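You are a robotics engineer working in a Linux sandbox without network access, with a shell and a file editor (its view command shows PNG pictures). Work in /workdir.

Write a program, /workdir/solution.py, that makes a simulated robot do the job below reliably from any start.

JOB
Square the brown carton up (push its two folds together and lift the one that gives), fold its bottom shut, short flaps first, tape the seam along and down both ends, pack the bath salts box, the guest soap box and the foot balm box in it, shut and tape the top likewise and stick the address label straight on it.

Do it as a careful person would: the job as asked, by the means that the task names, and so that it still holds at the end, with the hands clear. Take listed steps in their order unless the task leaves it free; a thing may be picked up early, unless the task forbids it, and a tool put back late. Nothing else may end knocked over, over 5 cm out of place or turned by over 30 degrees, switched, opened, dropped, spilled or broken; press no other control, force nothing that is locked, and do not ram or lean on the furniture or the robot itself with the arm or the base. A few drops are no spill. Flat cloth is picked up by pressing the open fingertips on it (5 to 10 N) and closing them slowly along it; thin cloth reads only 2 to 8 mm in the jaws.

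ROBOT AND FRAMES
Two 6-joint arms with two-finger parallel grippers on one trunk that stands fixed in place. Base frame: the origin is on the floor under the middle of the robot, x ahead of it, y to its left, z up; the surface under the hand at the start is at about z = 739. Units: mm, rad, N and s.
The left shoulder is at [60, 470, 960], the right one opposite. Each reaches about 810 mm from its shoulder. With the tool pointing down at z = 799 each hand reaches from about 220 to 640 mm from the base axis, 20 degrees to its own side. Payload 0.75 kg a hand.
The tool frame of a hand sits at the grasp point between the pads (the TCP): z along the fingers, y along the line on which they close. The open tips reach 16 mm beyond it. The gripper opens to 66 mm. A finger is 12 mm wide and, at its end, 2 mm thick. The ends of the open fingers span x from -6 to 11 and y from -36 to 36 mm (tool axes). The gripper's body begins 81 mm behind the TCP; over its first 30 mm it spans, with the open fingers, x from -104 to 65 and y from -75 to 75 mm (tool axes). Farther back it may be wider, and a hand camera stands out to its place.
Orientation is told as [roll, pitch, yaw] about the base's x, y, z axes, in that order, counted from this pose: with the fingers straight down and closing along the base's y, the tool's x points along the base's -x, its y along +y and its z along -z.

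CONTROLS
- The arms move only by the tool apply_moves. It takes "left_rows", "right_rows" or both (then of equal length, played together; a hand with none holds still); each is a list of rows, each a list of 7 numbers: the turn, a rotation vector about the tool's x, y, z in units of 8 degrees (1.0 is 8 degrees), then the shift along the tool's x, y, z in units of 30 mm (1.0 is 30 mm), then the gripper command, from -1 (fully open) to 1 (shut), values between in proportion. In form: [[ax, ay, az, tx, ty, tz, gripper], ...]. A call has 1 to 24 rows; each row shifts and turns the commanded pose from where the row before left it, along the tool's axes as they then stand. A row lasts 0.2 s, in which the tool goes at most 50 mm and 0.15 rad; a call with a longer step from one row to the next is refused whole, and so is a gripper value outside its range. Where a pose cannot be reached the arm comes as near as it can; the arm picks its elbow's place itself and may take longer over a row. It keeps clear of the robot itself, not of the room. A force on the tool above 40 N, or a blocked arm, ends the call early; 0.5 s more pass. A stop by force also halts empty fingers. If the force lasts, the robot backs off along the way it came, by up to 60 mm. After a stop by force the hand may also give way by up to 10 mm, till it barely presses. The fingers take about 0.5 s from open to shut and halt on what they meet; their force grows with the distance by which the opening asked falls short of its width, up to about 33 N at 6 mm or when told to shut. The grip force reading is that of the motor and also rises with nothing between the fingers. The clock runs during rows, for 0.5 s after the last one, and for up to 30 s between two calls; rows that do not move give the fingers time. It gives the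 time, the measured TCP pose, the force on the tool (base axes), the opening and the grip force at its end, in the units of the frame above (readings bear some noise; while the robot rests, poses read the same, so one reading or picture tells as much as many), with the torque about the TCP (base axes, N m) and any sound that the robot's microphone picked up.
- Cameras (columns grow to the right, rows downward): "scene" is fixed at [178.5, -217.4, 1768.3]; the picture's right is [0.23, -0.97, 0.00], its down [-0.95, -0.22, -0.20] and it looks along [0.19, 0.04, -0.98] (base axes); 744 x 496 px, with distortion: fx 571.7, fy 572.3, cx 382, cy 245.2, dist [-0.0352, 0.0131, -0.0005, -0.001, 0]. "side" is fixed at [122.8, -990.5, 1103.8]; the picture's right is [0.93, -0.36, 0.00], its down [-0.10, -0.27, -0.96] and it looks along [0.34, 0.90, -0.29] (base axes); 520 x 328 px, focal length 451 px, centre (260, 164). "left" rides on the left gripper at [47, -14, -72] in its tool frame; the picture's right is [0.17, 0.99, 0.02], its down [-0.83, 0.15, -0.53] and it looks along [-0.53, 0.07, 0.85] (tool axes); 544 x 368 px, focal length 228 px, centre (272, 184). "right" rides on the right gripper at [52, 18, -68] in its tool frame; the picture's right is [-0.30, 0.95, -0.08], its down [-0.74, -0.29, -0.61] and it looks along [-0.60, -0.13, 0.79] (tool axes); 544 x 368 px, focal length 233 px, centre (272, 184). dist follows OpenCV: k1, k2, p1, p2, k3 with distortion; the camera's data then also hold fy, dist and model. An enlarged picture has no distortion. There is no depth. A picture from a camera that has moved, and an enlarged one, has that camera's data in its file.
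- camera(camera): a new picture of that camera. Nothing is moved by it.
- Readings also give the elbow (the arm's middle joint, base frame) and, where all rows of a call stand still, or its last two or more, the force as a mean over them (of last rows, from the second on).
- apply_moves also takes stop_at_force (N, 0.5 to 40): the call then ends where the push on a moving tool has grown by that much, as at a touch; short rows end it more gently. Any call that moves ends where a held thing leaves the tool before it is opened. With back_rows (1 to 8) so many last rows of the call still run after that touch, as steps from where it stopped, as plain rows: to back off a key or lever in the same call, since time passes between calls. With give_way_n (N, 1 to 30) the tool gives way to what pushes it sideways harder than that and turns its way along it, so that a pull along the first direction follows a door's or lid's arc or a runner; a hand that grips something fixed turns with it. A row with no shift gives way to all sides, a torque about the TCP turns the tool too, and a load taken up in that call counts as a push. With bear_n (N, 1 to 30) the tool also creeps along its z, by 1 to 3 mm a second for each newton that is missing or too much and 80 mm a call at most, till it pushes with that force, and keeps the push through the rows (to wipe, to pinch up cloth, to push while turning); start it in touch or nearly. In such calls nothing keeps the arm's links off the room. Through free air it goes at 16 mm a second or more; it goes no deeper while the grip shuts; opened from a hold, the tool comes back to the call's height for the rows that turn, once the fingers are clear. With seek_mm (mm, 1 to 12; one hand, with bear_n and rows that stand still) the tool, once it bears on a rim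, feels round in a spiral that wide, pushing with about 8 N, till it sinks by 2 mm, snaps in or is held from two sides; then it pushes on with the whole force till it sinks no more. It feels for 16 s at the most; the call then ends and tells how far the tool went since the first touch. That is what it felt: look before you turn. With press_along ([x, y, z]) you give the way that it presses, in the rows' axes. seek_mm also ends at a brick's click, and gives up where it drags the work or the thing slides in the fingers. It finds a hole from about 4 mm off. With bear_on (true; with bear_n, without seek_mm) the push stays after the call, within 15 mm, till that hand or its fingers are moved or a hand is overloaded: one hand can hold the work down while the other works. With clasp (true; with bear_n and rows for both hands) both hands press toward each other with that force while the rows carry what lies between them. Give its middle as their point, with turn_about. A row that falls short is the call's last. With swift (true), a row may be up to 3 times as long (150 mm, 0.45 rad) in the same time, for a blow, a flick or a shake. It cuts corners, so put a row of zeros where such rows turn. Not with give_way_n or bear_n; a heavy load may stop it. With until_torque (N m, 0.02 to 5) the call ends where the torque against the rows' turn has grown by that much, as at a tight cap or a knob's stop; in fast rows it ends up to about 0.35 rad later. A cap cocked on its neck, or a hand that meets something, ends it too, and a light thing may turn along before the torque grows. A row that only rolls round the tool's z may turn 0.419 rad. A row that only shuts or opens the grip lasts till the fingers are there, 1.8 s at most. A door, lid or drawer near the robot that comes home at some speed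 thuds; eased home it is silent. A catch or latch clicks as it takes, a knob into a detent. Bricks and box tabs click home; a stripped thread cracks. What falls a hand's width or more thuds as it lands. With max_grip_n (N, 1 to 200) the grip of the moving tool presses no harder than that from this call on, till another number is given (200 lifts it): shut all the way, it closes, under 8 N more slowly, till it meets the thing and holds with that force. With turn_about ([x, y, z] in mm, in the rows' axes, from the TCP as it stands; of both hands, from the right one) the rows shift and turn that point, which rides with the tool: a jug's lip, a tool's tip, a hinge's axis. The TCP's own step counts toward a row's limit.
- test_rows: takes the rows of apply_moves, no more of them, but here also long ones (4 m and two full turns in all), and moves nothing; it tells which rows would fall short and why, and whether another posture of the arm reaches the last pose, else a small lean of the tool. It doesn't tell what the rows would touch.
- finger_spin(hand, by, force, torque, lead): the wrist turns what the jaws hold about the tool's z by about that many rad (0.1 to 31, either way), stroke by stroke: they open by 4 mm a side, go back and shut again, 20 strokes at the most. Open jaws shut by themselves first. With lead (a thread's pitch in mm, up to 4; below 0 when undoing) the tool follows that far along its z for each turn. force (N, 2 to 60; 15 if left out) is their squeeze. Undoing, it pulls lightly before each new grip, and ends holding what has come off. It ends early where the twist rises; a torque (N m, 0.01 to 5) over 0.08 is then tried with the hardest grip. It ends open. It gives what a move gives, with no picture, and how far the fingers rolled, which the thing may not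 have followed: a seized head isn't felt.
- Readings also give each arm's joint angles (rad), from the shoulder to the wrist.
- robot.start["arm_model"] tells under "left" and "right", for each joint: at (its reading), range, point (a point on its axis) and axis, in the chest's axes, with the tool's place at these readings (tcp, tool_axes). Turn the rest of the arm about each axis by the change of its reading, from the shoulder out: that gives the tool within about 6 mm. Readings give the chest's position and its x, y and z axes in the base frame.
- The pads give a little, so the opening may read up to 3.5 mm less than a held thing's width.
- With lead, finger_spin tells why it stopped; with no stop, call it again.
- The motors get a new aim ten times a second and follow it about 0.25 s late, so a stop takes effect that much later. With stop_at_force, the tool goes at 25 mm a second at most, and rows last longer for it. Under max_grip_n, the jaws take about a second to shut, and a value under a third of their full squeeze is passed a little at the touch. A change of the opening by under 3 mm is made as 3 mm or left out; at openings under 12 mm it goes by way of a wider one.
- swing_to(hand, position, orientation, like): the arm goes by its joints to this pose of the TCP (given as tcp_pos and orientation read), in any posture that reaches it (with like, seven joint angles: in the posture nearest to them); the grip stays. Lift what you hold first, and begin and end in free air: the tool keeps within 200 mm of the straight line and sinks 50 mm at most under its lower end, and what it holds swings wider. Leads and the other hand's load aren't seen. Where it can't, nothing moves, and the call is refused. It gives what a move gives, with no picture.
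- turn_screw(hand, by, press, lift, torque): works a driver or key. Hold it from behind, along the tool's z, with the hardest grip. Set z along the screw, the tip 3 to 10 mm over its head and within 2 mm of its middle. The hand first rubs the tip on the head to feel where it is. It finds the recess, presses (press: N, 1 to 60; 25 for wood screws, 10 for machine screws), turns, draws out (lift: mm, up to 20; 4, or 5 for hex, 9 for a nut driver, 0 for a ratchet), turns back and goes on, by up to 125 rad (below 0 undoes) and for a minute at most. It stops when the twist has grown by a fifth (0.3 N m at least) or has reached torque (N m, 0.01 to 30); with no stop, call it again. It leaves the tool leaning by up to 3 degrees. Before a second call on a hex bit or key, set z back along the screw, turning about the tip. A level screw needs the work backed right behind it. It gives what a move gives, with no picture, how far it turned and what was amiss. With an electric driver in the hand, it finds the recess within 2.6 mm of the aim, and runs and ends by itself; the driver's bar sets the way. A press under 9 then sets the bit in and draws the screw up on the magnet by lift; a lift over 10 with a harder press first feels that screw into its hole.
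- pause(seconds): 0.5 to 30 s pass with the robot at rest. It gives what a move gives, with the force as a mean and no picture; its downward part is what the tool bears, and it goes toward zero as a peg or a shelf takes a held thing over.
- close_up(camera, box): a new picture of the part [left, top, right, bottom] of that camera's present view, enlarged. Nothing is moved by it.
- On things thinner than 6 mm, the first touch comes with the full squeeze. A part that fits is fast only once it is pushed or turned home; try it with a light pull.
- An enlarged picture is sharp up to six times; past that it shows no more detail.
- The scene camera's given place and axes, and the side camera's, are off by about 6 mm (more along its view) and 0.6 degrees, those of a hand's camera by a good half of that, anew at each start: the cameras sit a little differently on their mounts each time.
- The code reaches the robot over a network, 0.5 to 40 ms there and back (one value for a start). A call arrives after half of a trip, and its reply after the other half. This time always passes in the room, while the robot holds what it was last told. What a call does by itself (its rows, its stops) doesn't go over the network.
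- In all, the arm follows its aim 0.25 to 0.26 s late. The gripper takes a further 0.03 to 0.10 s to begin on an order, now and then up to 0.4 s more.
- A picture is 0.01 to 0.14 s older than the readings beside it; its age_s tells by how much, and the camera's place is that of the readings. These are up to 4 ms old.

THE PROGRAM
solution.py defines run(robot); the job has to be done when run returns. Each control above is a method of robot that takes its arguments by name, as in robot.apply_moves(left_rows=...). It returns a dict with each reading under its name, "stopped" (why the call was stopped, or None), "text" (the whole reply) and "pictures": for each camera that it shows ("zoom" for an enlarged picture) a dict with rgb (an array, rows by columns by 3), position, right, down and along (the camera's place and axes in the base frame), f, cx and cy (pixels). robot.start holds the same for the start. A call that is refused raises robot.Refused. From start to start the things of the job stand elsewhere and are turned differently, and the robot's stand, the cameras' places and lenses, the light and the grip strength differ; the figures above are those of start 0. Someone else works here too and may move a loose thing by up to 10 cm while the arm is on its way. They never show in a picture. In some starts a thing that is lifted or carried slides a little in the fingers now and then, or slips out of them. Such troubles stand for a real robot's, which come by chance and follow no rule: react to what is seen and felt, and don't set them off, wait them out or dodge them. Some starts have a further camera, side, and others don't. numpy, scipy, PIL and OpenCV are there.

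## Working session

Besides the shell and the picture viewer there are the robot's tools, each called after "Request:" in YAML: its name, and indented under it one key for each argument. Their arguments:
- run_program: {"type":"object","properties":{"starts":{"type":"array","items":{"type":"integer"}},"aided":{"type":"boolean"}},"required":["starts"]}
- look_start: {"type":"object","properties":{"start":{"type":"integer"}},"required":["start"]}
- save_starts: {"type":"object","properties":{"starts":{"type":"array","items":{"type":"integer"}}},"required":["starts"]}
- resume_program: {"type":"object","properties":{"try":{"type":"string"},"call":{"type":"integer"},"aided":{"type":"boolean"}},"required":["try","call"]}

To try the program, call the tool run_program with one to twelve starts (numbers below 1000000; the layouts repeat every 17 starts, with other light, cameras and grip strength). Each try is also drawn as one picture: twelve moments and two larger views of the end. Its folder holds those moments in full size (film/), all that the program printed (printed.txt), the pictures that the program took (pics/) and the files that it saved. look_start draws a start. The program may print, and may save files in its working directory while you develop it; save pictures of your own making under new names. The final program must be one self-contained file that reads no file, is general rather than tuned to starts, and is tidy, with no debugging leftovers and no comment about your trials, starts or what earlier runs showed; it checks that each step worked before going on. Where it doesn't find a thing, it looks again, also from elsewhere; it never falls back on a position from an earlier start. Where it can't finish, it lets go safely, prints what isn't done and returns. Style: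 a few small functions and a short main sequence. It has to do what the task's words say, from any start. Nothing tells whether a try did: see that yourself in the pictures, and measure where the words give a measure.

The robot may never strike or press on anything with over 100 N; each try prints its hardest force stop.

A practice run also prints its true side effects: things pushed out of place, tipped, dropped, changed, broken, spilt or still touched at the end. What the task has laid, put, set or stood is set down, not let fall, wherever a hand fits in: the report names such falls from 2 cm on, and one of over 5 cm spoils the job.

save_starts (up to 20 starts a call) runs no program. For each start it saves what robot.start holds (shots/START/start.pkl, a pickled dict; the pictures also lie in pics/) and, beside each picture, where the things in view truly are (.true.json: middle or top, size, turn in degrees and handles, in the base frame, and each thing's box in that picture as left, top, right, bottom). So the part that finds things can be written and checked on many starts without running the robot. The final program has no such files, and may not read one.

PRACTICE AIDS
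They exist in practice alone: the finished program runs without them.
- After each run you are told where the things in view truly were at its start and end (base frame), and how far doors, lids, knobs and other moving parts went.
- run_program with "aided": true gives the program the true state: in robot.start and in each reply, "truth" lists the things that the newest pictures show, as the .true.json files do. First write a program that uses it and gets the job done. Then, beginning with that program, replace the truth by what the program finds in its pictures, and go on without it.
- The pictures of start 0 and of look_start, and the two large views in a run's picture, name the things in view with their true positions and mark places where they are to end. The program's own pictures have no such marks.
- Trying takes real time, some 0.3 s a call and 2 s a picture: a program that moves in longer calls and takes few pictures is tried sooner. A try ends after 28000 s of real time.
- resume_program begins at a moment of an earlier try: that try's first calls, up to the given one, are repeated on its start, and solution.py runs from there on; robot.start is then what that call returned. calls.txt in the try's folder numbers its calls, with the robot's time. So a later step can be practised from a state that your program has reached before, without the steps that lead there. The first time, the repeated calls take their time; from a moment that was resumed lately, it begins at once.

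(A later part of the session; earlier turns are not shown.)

```bash
cd /workdir && cat dev.py solution.py dry.py all.sh
```

```text
"""development harness: loads src/*.py into this namespace, logs, saves state for resume"""
import glob, pickle, time, traceback, os
for f in sorted(glob.glob('/workdir/src/*.py')): exec(compile(open(f).read(),f,'exec'))
np.set_printoptions(precision=1,suppress=True,linewidth=200)
from lib0 import project as proj0
import io
def dumps(d,me):
    class P(pickle.Pickler):
        def persistent_id(_,o): return 'me' if o is me else None
    f=io.BytesIO(); P(f).dump(d); return f.getvalue()
def loads(x,me):
    class U(pickle.Unpickler):
        def persistent_load(_,i): return me
    return U(io.BytesIO(x)).load()
def _vs(v): return {**{k:x for k,x in v.__dict__.items() if k not in('rgb','hue','vivid','bright','hiding')},'shape':v.hue.shape}
def _vl(v,d): v.__dict__.update(d); v.hue=np.broadcast_to(0,d['shape'])
View.__getstate__,View.__setstate__=_vs,_vl
class Dev(Cell):
    def __init__(s,robot,resume=None):
        s.n=0; s.hist={}; s.log=open('log.txt','w'); s.v={}; s.truth={}; s.t0=time.time()
        if resume:
            s.robot=robot
            s.hist={k:v for k,v in pickle.load(open(f'/workdir/runs/{resume[0]}/hist.pkl','rb')).items() if k<=resume[1]}
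            s.n=resume[1]; s.rising={h:0 for h in HANDS}; s.load=dict(s.rising); s.__dict__.update(loads(s.hist[s.n],s))
        else:
            Cell.__init__(s,robot); s.cams={c:{**p,'rgb':p['rgb'][:,:,:0]} for c,p in s.now['pictures'].items()}; s.note(s.now)
    def say(s,*a): print(f'[{s.n}]',*[round(x,1) if isinstance(x,float) else x for x in a],file=s.log,flush=True)
    def note(s,r):
        for t in r.get('truth',[]): s.truth[t['name'].replace('brown carton ','')]={**t,'n':s.n}
    def save(s,disk=False):
        d={k:v for k,v in s.__dict__.items() if k not in('robot','hist','log','t0')}; d['now']={k:v for k,v in s.now.items() if k not in('pictures','truth','text')}
        s.hist[s.n]=dumps(d,s)
        if disk: pickle.dump(s.hist,open('hist.pkl','wb'))
    def call(s,name,**kw):
        s.save(); s.n+=1
        r=Arms.call(s,name,**kw); s.note(r)
        if name in('camera','close_up'):
            pic=list(r['pictures'].values())[0]; pickle.dump(pic,open(f'p{s.n:04d}.pkl','wb'))
        if name=='apply_moves':
            extra=[l for l in r['text'].split('\n') if not l.startswith(('left_','right_','chest','t:','right joints allow','left joints allow','stops so far'))]
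            if r['stopped'] or extra: s.say('STOP',extra)
        return r
    def show(s,*hs):
        for h in hs or HANDS:
            p,R=s.pose(h); c=s.aim[h]
            s.say(h[0],'tips',s.tips(h),'e',p-c[0],'F',s.now[h+'_force'],'w',s.width(h))
    def zoom(s,c,P,half):
        pic=s.cams[c]; u,v=proj0(pic,P)[0]; H,W=pic['rgb'].shape[:2]
        d=min(half*pic['f']/((np.array(P)-pic['position'])@pic['along']),W/2); a=d*H/W
        u=np.clip(u,d,W-d); v=np.clip(v,a,H-a)
        r=s.call('close_up',camera=c,box=[int(u-d),int(v-a),int(u+d),int(v+a)])['pictures']['zoom']
        cv2.imwrite(f'z{s.n:04d}.jpg',r['rgb'][...,::-1]); return r
    def snap(s,c):
        r=s.call('camera',camera=c)['pictures'][c]; cv2.imwrite(f'z{s.n:04d}.jpg',r['rgb'][...,::-1]); return r
    def angles(s,*pre):
        f=s.truth.get('brown carton',{})
        s.say(*pre,' '.join(f"{''.join(w[0] for w in k.split())}={t['now']:.0f}" for k,t in sorted(s.truth.items()) if 'now' in t and t['n']==s.n and abs(t['now'])>=1.5 and not(getattr(s,'quiet',0) and abs(t['now']-90)<3.5)),
              '|',[f.get(k) for k in('centre','yaw','tilt')] if f.get('n')==s.n else None)
def harness(body,resume=None):
    def run(robot):
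        b=Dev(robot,resume)
        try: body(b)
        except Exception: b.say(traceback.format_exc()[-900:])
        b.save(True); b.say('END t',b.now['t'],'real',time.time()-b.t0)
    return run
def tcarton(b):
    """true frame: centre, ex, n (front->back normal), up (toward bottom flaps), theta"""
    P={k:np.array(b.truth[k]['centre']) for k in('brown carton','back wall','left wall','right wall')}
    C=sum(P.values())/4; ex=unit(P['right wall']-P['left wall']); w=unit(P['back wall']-P['brown carton'])
    up=unit(np.cross(ex,w)); return C,ex,np.cross(up,ex),up,b.truth['left wall']['now']
def hgap(b,L=None,R=None):
    L=L or b.aim['left']; R=R or b.aim['right']
    return round(gaps(body_blocks('left',L)+finger_blocks(L,33*(1-b.grip['left'])),body_blocks('right',R)+finger_blocks(R,33*(1-b.grip['right']))).min())
class Replay(Dev):
    """offline access to a run's states and pictures"""
    def __init__(s,d):
        s.d=d if '/' in d else '/workdir/runs/'+d; s.hist=pickle.load(open(s.d+'/hist.pkl','rb')); s.pics=sorted(int(f[-8:-4]) for f in glob.glob(s.d+'/p[0-9]*.pkl'))
    def at(s,n): s.__dict__.update(loads(s.hist[n],s)); return s
    def call(s,name,**kw):
        p=pickle.load(open(f'{s.d}/p{s.n:04d}.pkl','rb')); return {'pictures':{kw['camera']:p,'zoom':p}}
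    def view(s,E,n):
        off=s.__dict__.get('offsets'); s.at(n); s.offsets=off or s.offsets; p=s.call(0,camera='x')['pictures']['x']; w=E.whole
        c='scene' if p['position'][2]>1500 else min(HANDS,key=lambda h:norm(s.pose(h)[0]-p['position']))
        v=E.look(c); E.whole=w or E.whole; return v
def draw(v,blocks,im=None,col=(255,0,0),pose=None):
    im=((v.rgb*1.15).clip(0,1)*255).astype(np.uint8)[...,::-1].copy() if im is None else im; pose=pose or v.pose
    r=rims(blocks,pose[0],4); P=placed(blocks,r[:,0].astype(int),r[:,1:4])
    for p in v.pixels(P[depths(blocks,pose[0],P)>-1],pose).round().astype(int):
        if 0<=p[0]<im.shape[1] and 0<=p[1]<im.shape[0]: im[p[1],p[0]]=col
    return im
def sheet(ims,cols,w,h=None,f='/workdir/w/a.png'):
    h=h or w*2//3; out=np.zeros((h*((len(ims)-1)//cols+1),w*cols,3),np.uint8)
    for i,m in enumerate(ims):
        k=min(w/m.shape[1],h/m.shape[0]); m=cv2.resize(m,(int(m.shape[1]*k),int(m.shape[0]*k)),interpolation=cv2.INTER_AREA if k<1 else cv2.INTER_CUBIC); out[i//cols*h:,i%cols*w:][:m.shape[0],:m.shape[1]]=m
    cv2.imwrite(f,out)
def tgun(b):
    t=b.truth['red tape gun']; c=np.array(t['centre']); d=unit(c-t['handles'][0]); y=-b.pose('right')[1][:,1]
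    z=unit(np.cross(d,y)); return c,np.column_stack([d,np.cross(z,d),z])@about_z(-10.2)
import sys; sys.path.insert(0,'/workdir')
from dev import *
def body(b):
    b.sounds.clear(); a=-46
    roll(b,[(135,22,a),(120,22,a)])
    for x in range(110,80,-4):
        roll(b,[(x,22,a)])
        if b.sounds: break
    b.zoom('side',b.carton.at(110,0,20),90)
    roll(b,[(x,38,a),(x,54,a)]); b.zoom('side',b.carton.at(110,0,20),90)
    roll(b,[(x+8,66,a),(110,75,-40),(94,70,-35),(85,51,-20)]); b.zoom('side',b.carton.at(110,0,20),90)
run=harness(body,('081_start0',311))
"""dry run of solution.py on an ideal robot with blind (stubbed) vision. usage: dry.py  (resume state)  |  import: mock(cell)"""
import sys,os,re,pickle,inspect; sys.path.insert(0,'/workdir'); os.makedirs('/workdir/w/dry',exist_ok=True); os.chdir('/workdir/w/dry')
import dev
from dev import *
class FV:
    pose=(np.array([200,-200,1700.]),np.eye(3)); hiding=[]
    def mask(s,c): return 0
dev.fit=lambda sc,guess,*a,**k:(np.array(guess,float),np.ones(4))
dev.flap_angle=lambda v,c,s:c.flaps[s]
dev.Eyes.look=dev.Eyes.around=lambda *a,**k:FV()
class Mock:
    Refused=ValueError
    def __init__(s,c):
        s.c=c; s.now=dict(c.now); s.aim=dict(c.sent); s.q={h:c.joints(h)-c.offsets[h] for h in HANDS}; s.bad={}; s.t=0; s.hold=2.5
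        dev.find_box=lambda v,name,floor:c.solids[name][0]; dev.find_gun=lambda v,t:c.gun; dev.find_label=lambda v,h:c.label
    def flag(s,kind,val):
        st=[f'{f.function}:{f.lineno}' for f in inspect.stack(0) if '/src/' in f.filename and 'b_arms' not in f.filename or f.function=='body'][:2]
        k=(kind,'<'.join(st)); s.bad[k]=min(s.bad.get(k,999),val)
    def apply_moves(s,**kw):
        for i in range(max(len(kw.get(h+'_rows',[])) for h in HANDS)):
            s.t+=.2
            for h in HANDS:
                if h+'_rows' not in kw: continue
                p,R=s.aim[h]; r=np.array(kw[h+'_rows'][i]); assert norm(r[:3])*8<=8.6 and norm(r[3:6])*30<=50
                s.aim[h]=p,R=p+R@r[3:6]*30,R@turn(r[:3],8); q=nearest(h,(p,R),s.q[h])
                if q is None: s.flag(h+' far',598-norm(p-200*R[:,2]-SHOULDER[h]))
                else:
                    s.q[h]=q; room=min(*(q-LIMITS[:,0]),*(LIMITS[:,1]-q))
                    if room<0: s.flag(h+' j%d'%(1+np.argmin(np.minimum(q-LIMITS[:,0],LIMITS[:,1]-q))),room)
                q=np.radians(s.q[h]*([-1,1,1,-1,1,-1] if h=='left' else 1)); w=33*(1-r[6])
                fs=[f.function for f in inspect.stack(0)] if w<1 else []
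                if w<1: w=50 if 'pick_box' in fs else 21 if 'pick_gun' in fs else s.now[h+'_grip_width'] if s.now[h+'_grip_width'] in(50,21) else 2.5
                s.now.update({h+'_tcp_pos':list(p),h+'_orientation':list(Rotation.from_matrix(R@DOWN).as_euler('xyz')),h+'_grip_width':w,h+'_joint angles':list(np.insert(q,2,0))})
                if i%2==0 and r[:6].any():
                    B=hand_blocks(h,(p,R),w); o=HANDS[h=='left']
                    g=gap(B,hand_blocks(o,s.aim[o],s.now[o+'_grip_width']))
                    if g<28: s.flag('arm-arm',g)
                    for k,b in s.c.solids.items():
                        g=gap(B[8:] if k in BOXES or k=='gun' else B,b)
                        if g<(20 if k=='trunk' else 3): s.flag(h+' '+k,g)
        return {**s.now,'t':s.t,'text':'t:','stopped':None}
    def pause(s,seconds): s.t+=seconds; return {**s.now,'t':s.t,'text':'t:','stopped':None}
    def swing_to(s,**k): return s.pause(0)
    def report(s): return '; '.join(f'{k[0]} {v:.0f} {k[1]}' for k,v in s.bad.items())
if __name__=='__main__':
    import solution
    m=re.search(r"harness\(body,\('(\w+)',(\d+)\)",open('/workdir/solution.py').read())
    b=Dev(None,(m[1],int(m[2]))); b.robot=Mock(b); b.zoom=b.snap=b.save=lambda *a,**k:None
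    try: solution.body(b)
    except Exception: print(traceback.format_exc()[-700:])
    if os.environ.get('ALL'): print(open('log.txt').read())
    print('dry t=%.0f calls=%d'%(b.robot.t,b.n-int(m[2])),b.robot.report().replace('; ','\n  '))
#!/bin/bash
# logs of the last run number (TAIL lines each)
cd /workdir; r=${1:-$(ls runs | tail -1 | cut -c1-3)}; for d in $(ls -dv runs/${r}_*); do echo "## $d"; grep -E "${G:-.}" $d/log.txt | sed 's/ bw=[0-9]*//; s/ rw=[0-9]*//g; s/\.0\b//g; s/  */ /g; s/, / /g' | cut -c1-${W:-200} | tail -${TAIL:-8}; done
```

```bash
cd /workdir && cat src/c1_sight.py src/c2_carton.py src/c3_find.py
```

```text
# ---------------------------------------------------------------- pictures

TABLE = 738


class View:
    """A picture with its pinhole camera, its colours balanced on the green of the table."""

    def __init__(self, picture, gain=None):
        rgb, self.f = picture["rgb"], picture["f"]
        self.centre = np.array([picture["cx"], picture["cy"]]) - 0.5
        axes = np.column_stack([picture[k] for k in ("right", "down", "along")])
        self.pose = np.array(picture["position"], float), Rotation.from_matrix(axes).as_matrix()
        if "dist" in picture:
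            K = np.array([[self.f, 0, self.centre[0]], [0, self.f, self.centre[1]], [0, 0, 1]])
            rgb = cv2.undistort(rgb, K * [1, picture["fy"] / self.f, 1], np.array(picture["dist"]), None, K)
        rgb = cv2.GaussianBlur(rgb.astype(np.float32), (0, 0), 0.8) / 255
        self.gain = self.balance(rgb) if gain is None else gain
        self.rgb = (rgb * self.gain).astype(np.float32)
        self.hue, self.vivid, self.bright = cv2.split(cv2.cvtColor(self.rgb, cv2.COLOR_RGB2HSV))

    def pixels(self, points, pose=None):
        eye, axes = pose or self.pose
        d = (points - eye) @ axes
        return self.centre + self.f * d[..., :2] / np.maximum(d[..., 2:], 1)

    def points(self, pixels, height):
        """Where the rays through pixels meet a level plane."""
        d = (np.asarray(pixels) - self.centre) / self.f @ self.pose[1].T[:2] + self.pose[1][:, 2]
        return self.pose[0] + d * (height - self.pose[0][2]) / d[..., 2:]

    def mask(self, colour):
        hue, spread, least, most, bright = colour
        return ((np.abs(wrap(self.hue - hue)) <= spread) & (self.vivid >= least) & (self.vivid <= most)
                & (self.bright > bright))

    def balance(self, rgb):
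        """The gains that give the table, the greenest large area before the robot, its usual colour."""
        ground = self.points(np.indices(rgb.shape[1::-1]).T, TABLE)
        rgb = rgb[(np.abs(ground[..., :2] - [480, -70]) < [160, 500]).all(-1)]
        rgb = rgb[rgb[:, 1] > 0.45 * np.percentile(rgb[:, 1], 85)]
        redness = rgb[:, 0] / rgb[:, 1]
        return np.array([0.41, 0.5, 0.46]) / np.median(rgb[np.abs(redness - np.percentile(redness, 12)) < 0.07], axis=0)


def largest(mask):
    labels, count = ndimage.label(mask)
    return labels == 1 + np.argmax(np.bincount(labels.ravel(), minlength=2)[1:])


def sample(image, pixels):
    uv = np.asarray(pixels, np.float32)
    values = cv2.remap(np.asarray(image, np.float32), uv.reshape(len(uv), -1, 2), None, cv2.INTER_LINEAR)
    return values.reshape(uv.shape[:-1] + image.shape[2:])


def depths(blocks, eye, points):
    """How far beyond each point its ray from the eye first meets a block."""
    if not blocks:
        return np.full(len(points), np.inf)
    c, R, h = (np.array(v) for v in zip(*blocks))
    start, way = np.einsum("bi,bij->bj", eye - c, R), np.einsum("pi,bij->pbj", points - eye, R) + 1e-9
    near, far = ((s * np.sign(way) * h - start) / way for s in (-1, 1))
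    t = np.where((near.max(-1) < far.min(-1)) & (near.max(-1) > 0), near.max(-1), np.inf).min(-1)
    return (t - 1) * np.linalg.norm(points - eye, axis=1)


def rims(blocks, eye, step):
    """Points along the blocks' outlines: the block's number, then place, tangent and outward way in its axes."""
    rows = []
    for b, (c, R, h) in enumerate(blocks):
        e = R.T @ (eye - c)
        for i, j, k in (0, 1, 2), (1, 2, 0), (2, 0, 1):
            n = int(2 * h[i] / step)
            for sj, sk in (1, 1), (1, -1), (-1, 1), (-1, -1):
                if (sj * e[j] > h[j]) != (sk * e[k] > h[k]):
                    along, out = np.eye(3)[i], sj * np.eye(3)[j] + sk * np.eye(3)[k]
                    rows += [np.r_[b, h * (out + along * ((2 * m + 1) / n - 1)), along, out] for m in range(n)]
    return np.array(rows)


def placed(blocks, number, local):
    c, R = (np.array(v)[number] for v in list(zip(*blocks))[:2])
    return c + np.einsum("pij,pj->pi", R, local)


def edges(view, pose, blocks, inside, reach, inner, step):
    """Seek a thing's edges across its expected outline, up to reach mm off it."""
    rim, eye = rims(blocks, pose[0], step), pose[0]
    number, local = rim[:, 0].astype(int), rim[:, 1:4]
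    points = placed(blocks, number, local)
    out = np.cross(placed(blocks, number, local + rim[:, 4:7]) - points, points - eye)
    out *= (np.sign((out * (placed(blocks, number, local + rim[:, 7:]) - points)).sum(1)) / np.linalg.norm(out, axis=1))[:, None]
    behind = np.minimum(*(depths(blocks, eye, points + d * out) for d in (2, 7)))
    at = view.pixels(points, pose)
    keep = ((behind > (12 if inner else 1e6)) & (depths(view.hiding, eye, points) > 0)
            & (at > 3).all(1) & (at < np.array(view.hue.shape[::-1]) - 4).all(1) & ((points - eye) @ pose[1][:, 2] > 30))
    if keep.sum() < 3:
        return None
    at, across, free = at[keep], view.pixels((points + out)[keep], pose) - at[keep], np.isinf(behind[keep])
    scale = np.linalg.norm(across, axis=1)
    across /= scale[:, None]
    half = int(reach * np.median(scale)) + 7
    line = at[:, None] + np.arange(-half, half + 1)[:, None] * across[:, None]
    tone = sum(np.log(sample(view.rgb, line + d * across[:, None, ::-1] * [1, -1]) + 0.05) for d in (-1.5, 0, 1.5)) / 3
    own, lit = sample(inside, line), sample(view.bright, line) > 0.02
    change = np.linalg.norm(np.exp(tone[:, 2:]) - np.exp(tone[:, :-2]), axis=2)
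    before, here, after = change[:, 2:-4], change[:, 3:-3], change[:, 4:-2]
    good = ((here > before) & (here >= after) & (here > 0.015) & (own[:, :-8] + own[:, 1:-7] > 0.9) & lit[:, 8:]
            & ((own[:, 8:] + own[:, 7:-1] < 1.1) | ~free[:, None]))
    offset = np.arange(4 - half, half - 3) + 0.5 * (before - after) / np.minimum(before - 2 * here + after, -1e-9)
    best = np.argsort(-here * good, axis=1)[:, :3]
    found = np.take_along_axis(np.where(good, offset, 1e3), best, axis=1) + (at * across).sum(1)[:, None]
    return number[keep], local[keep], across / scale[:, None], found / scale[:, None]


def misses(view, pose, blocks, match):
    """How many mm each point of an outline lies off the nearest edge that was seen for it."""
    number, local, across, found = match
    off = (view.pixels(placed(blocks, number, local), pose) * across).sum(1)[:, None] - found
    return np.take_along_axis(off, np.abs(off).argmin(1)[:, None], axis=1)[:, 0]


def softened(miss, scale):
    """A miss that counts ever less, the less likely it is to be the right edge."""
    return miss / np.hypot(miss, scale)


def fit(scenery, guess, doubt, reaches, inner=False, step=6, also=lambda x: []):
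    """Adjust a model's numbers till its outline lies on the edges seen.

    scenery(numbers) lists (view, camera pose, blocks, mask of the thing's colour). Gives the numbers
    and, for each view, the share of the outline that was found."""
    x = guess = np.array(guess, float)
    for reach in reaches:
        matches = [edges(*sight, reach, inner, step) for sight in scenery(x)]

        def errors(y):
            return [np.zeros(0) if m is None else misses(*sight[:3], m) for sight, m in zip(scenery(y), matches)]

        def costs(y):
            return np.r_[softened(np.concatenate(errors(y)), reach / 2), (y - guess) / doubt, also(y)]

        x = optimize.least_squares(costs, x, x_scale=doubt, ftol=1e-5, max_nfev=30).x
    return x, np.array([(np.abs(e) < 2).sum() / max(len(e), 20) for e in errors(x)])


class Eyes:
    """Takes pictures and knows how far the cameras sit off their given places."""

    def __init__(self, arms):
        self.arms, self.whole = arms, None
        self.gain, self.mount = {}, {camera: np.zeros(6) for camera in HANDS + ("scene",)}

    def look(self, camera="scene", points=None):
        """A picture; from the scene camera, the part of it that holds the points."""
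        arms = self.arms
        if points is None:
            picture = arms.call("camera", camera=camera)["pictures"][camera]
        else:
            at, size = self.whole.pixels(points), np.array(self.whole.hue.shape[::-1])
            low = np.clip(at.min(0), 0, size - 60)
            box = np.r_[low, np.clip(at.max(0), low + 60, size)]
            picture = arms.call("close_up", camera=camera, box=[int(v) for v in box])["pictures"]["zoom"]
        view = View(picture, self.gain.get(camera))
        view.camera, view.given, self.gain[camera] = camera, view.pose, view.gain
        if camera in HANDS:
            view.joints, view.tool = arms.joints(camera) - arms.offsets[camera], arms.reading(camera)
        view.hiding = [b for h in HANDS for b in hand_blocks(h, arms.pose(h), arms.width(h))[:8 if h == camera else None]]
        view.pose = corrected(view, self.mount[camera], arms.offsets.get(camera))
        if camera == "scene" and points is None:
            self.whole = view
        return view

    def around(self, point, radius):
        return self.look("scene", point + radius * np.array([heading(a) for a in range(0, 360, 30)]))


def corrected(view, mount, offsets):
    eye, axes = view.given
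    pose = eye + axes @ mount[:3], axes @ turn(mount[3:], 1)
    return nudged(view.camera, pose, view.joints, offsets) if view.camera in HANDS else pose


# ---------------------------------------------------------------- the carton

LONG, WIDE, CARD, FLAP = 220, 150, 3.6, 76.5
HALF_HEIGHT = 50.6, 46.7
BROWN = 38, 28, 0.16, 0.62, 0.12


class Carton(collections.namedtuple("Carton", "middle axes corner flaps", defaults=[90, (0,) * 8])):
    """The axes run along the front wall, to the back and toward the first four flaps.
    Walls and flaps go in the order front, right, back, left."""

    @property
    def yaw(self):
        return bearing(self.axes[:, 0])

    def at(self, *place):
        return self.middle + self.axes @ place

    def blocks(self):
        blocks, side = [], about_z(self.corner) @ X
        for i, (along, at) in enumerate(((X, -side * WIDE), (side, X * LONG), (-X, side * WIDE), (-side, -X * LONG))):
            R = self.axes @ np.array([[along[0], -along[1], 0], [along[1], along[0], 0], Z])
            c = self.at(*at / 2) - R[:, 1] * CARD / 2
            half, height = (LONG, WIDE)[i % 2] / 2, HALF_HEIGHT[i % 2]
            blocks.append((c, R, np.array([half, CARD / 2, height])))
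            for end, angle in (1, self.flaps[i]), (-1, self.flaps[i + 4]):
                F = R @ np.array([X, [0, cos(angle), end * sin(angle)], [0, -end * sin(angle), cos(angle)]])
                blocks.append((c + end * (height * R[:, 2] + FLAP / 2 * F[:, 2]), F,
                               np.array([half - CARD, CARD / 2, FLAP / 2])))
        return blocks


def lying(x, y, table, yaw, corner=2):
    """The carton on its front wall, whose middle is at x, y."""
    ex = heading(yaw)
    middle = np.array([x, y, table + CARD]) + WIDE / 2 * (cos(corner) * ex + sin(corner) * Z)
    return Carton(middle, np.column_stack([ex, Z, np.cross(ex, Z)]), corner)


# ---------------------------------------------------------------- finding the things

def patches(view, mask, height, smooth=3):
    """The patches of a mask as rectangles on a level plane, the largest first: middle, length, width, yaw, fill."""
    mask = cv2.morphologyEx(mask.astype(np.uint8), cv2.MORPH_OPEN, np.ones((smooth, smooth)))
    found = []
    for contour in cv2.findContours(mask, cv2.RETR_EXTERNAL, cv2.CHAIN_APPROX_SIMPLE)[0]:
        ground = view.points(contour[:, 0], height)[:, :2].astype(np.float32)
        middle, (a, b), yaw = cv2.minAreaRect(ground)
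        if a * b > 150 and 150 < middle[0] < 1000 and abs(middle[1]) < 900:
            found.append((np.r_[middle, height], max(a, b), min(a, b), yaw + 90 * (b > a), cv2.contourArea(ground) / (a * b)))
    return sorted(found, key=lambda p: -p[1] * p[2] * p[4])


def flat_mask(view):
    return view.mask(BROWN[:4] + (0.33,))


def find_flat(view, table):
    """x, y and yaw of the flat carton's lower long wall."""
    for middle, length, width, yaw, fill in patches(view, flat_mask(view), table + 8, 5):
        if abs(length - 370) < 30 and abs(width - 252) < 30 and fill > 0.6:
            def slot(a):
                return sample(view.bright, view.pixels(middle + np.mgrid[-42:-29, -110:111:44, :1].T[0, [0, 5]] @ about_z(a).T)).min(1).sum()
            yaw = wrap(min(yaw, yaw + 180, key=slot))
            x, seen = fit(lambda x: [(view, view.pose, lying(*x[:2], table, x[2]).blocks(), flat_mask(view))],
                          np.r_[(middle - 75 * heading(yaw))[:2], yaw], [20, 20, 5], (12, 6))
            return x


BOXES = {"guest soap": ((66, 26, 0.25, 1, 0.25), (80, 52, 30)),
         "bath salts": ((268, 35, 0.22, 1, 0.1), (110, 52, 40)),
         "foot balm": ((181, 22, 0.32, 1, 0.2), (75, 40, 36))}
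RED, AMBER, WHITE, GREEN = (0, 17, 0.5, 1, 0.12), (35, 16, 0.6, 1, 0.12), (0, 180, 0, 0.2, 0), (150, 35, 0.09, 0.36, 0.2)


def filled(view, mask, gap_mm):
    """A mask with the gaps up to some width and the holes in it closed."""
    size = int(gap_mm * view.f / (view.pose[0][2] - TABLE)) | 1
    return ndimage.binary_fill_holes(cv2.morphologyEx(mask.astype(np.uint8), cv2.MORPH_CLOSE,
                                                      cv2.getStructuringElement(cv2.MORPH_ELLIPSE, (size, size))))


def pale(view):
    """Where the picture shows white paper."""
    blue = view.rgb[..., 2]
    small = cv2.resize(blue, None, fx=1 / 8, fy=1 / 8, interpolation=cv2.INTER_AREA)
    size = min(int(25 * view.f / (view.pose[0][2] - TABLE)), 41)
    return (view.vivid < 0.3) & (blue > 1.18 * cv2.resize(ndimage.percentile_filter(small, 55, size), blue.shape[::-1]))


def find_box(view, name, floor):
    """A box as a block whose x runs along its top: by the white field in its colour or, on another face, by that alone."""
    colour, size = BOXES[name]
    rated = []
    for middle, length, width, yaw, fill in patches(view, filled(view, pale(view), 6), floor + size[2], 5):
        if 0.74 < length / size[0] < 1.16 and 0.6 < width / size[1] < 1.2 and fill > 0.75:
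            near = view.pixels(middle + np.mgrid[-1:1:41j, -1:1:41j, :1].T[0] * [length / 2 + 12, width / 2 + 12, 0] @ about_z(yaw).T)
            votes = {other: sample(view.mask(BOXES[other][0]), near).mean() for other in BOXES}
            rated.append((2 * votes[name] - sum(votes.values()), middle, yaw, size))
    for middle, length, width, yaw, fill in patches(view, filled(view, view.mask(colour) & (view.vivid > 0.4), 6), floor + 30, 5):
        for sides in np.array(size)[[[0, 1, 2], [0, 2, 1]]]:
            slant = np.abs(about_z(yaw).T @ unit(view.pose[0] - middle)) * sides[2]
            off = norm([length, width] - sides[:2] - slant[:2])
            rated.append((0.03 - off / 700 - (fill < 0.75), middle, yaw, sides))
    vote, middle, yaw, sides = max(rated, key=lambda r: r[0], default=(0,) * 4)
    return (np.r_[middle[:2], floor + sides[2] / 2], about_z(yaw), np.array(sides) / 2) if vote > 0.01 else None


def disc(pose, middle, radius, low, high, count):
    return [block(pose[0] + pose[1] @ middle, pose[1] @ about_z(180 * i / count),
                  *(np.array([radius, radius * np.tan(np.pi / 2 / count), 0]) * s + z * Z for s, z in ((-1, low), (1, high))))
            for i in range(count)]


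ROLL, ROLLER = np.array([38, 9, 0]), np.array([142, -51, 0])


def gun_blocks(pose):
    return ([block(*pose, [-153, -29, -14], [-26, -6, 14]), block(*pose, [80, -63, -29], [154, -5, 29])]
            + disc(pose, ROLL, 53, -29, 29, 4))


def find_gun(view, table):
    """The pose of the tape gun as it lies on its side: x runs from the handle to the roller."""
    mask = view.mask(RED)
    hubs = [p for p in patches(view, mask, table + 53) if abs(p[1] - 74) < 14 and abs(p[2] - 74) < 20]
    handles = [p for p in patches(view, mask, table + 29) if 70 < p[1] < 160 and 18 < p[2] < 55]
    for hub, handle in itertools.product(hubs, handles):
        def pose(x):
            return np.r_[x[:2], table + 29], about_z(x[2])

        yaw = handle[3] + 180 * (heading(handle[3]) @ (hub[0] - handle[0]) < 0)
        x, seen = fit(lambda x: [(view, view.pose, gun_blocks(pose(x))[:1] + disc(pose(x), ROLL, 37, 23, 25, 9), mask)],
                      [*(hub[0] - about_z(yaw) @ ROLL)[:2], yaw], [20, 20, 10], (12, 5), step=4)
        if seen[0] > 0.45:
            return pose(x)


def label_block(pose):
    return block(*pose, [-57, -38, -0.2], [57, 38, 0.2])


def find_label(view, height):
    """The pose of the address label at a height: x runs along it, away from the robot."""
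    mask = filled(view, pale(view), 5)
    for middle, length, width, yaw, fill in patches(view, mask, height, 5):
        if abs(length - 114) < 14 and abs(width - 76) < 12 and fill > 0.8:
            x, seen = fit(lambda x: [(view, view.pose, [label_block((np.r_[x[:2], height], about_z(x[2])))], mask)],
                          [*middle[:2], yaw], [10, 10, 5], (6, 3), step=3)
            return np.r_[x[:2], height], about_z(wrap(x[2], 180))


def find_leaflet(view, table):
    """The standing leaflet as blocks: its foot is the nearest long line with table before it and white behind."""
    green, white, rated = view.mask(GREEN), view.mask(WHITE[:4] + (0.5,)) & ~view.mask(GREEN), []
    for yaw in range(-36, 37, 3):
        grid = np.mgrid[480:900:4, -900:500:10, table:table + 1].T[0] @ about_z(yaw).T
        before, behind = (sample(m, view.pixels(grid + d * heading(yaw))) for m, d in ((green, -8), (white, 8)))
        score = ndimage.uniform_filter1d(before * behind, 42, axis=0, mode="constant") - np.arange(grid.shape[1]) / 400
        rated.append((score.max(), grid.reshape(-1, 3)[score.argmax()], about_z(yaw)))
    score, *foot = max(rated, key=lambda r: r[0])
    return [block(*foot, [d, -215, 0], [193 - d, 215, 2.76 * (d + 32)]) for d in (0, 32, 64) if score > 0.2]


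def find_table(view, table):
    """The outline of the part of the table that lies before the robot."""
    grid = np.mgrid[150:800:4, -720:520:4, table:table + 1].T[0]
    green = ndimage.binary_opening(sample(view.mask(GREEN), view.pixels(grid)) > 0.5, iterations=2)
    return cv2.convexHull(grid[largest(green)][:, :2].astype(np.float32))
```

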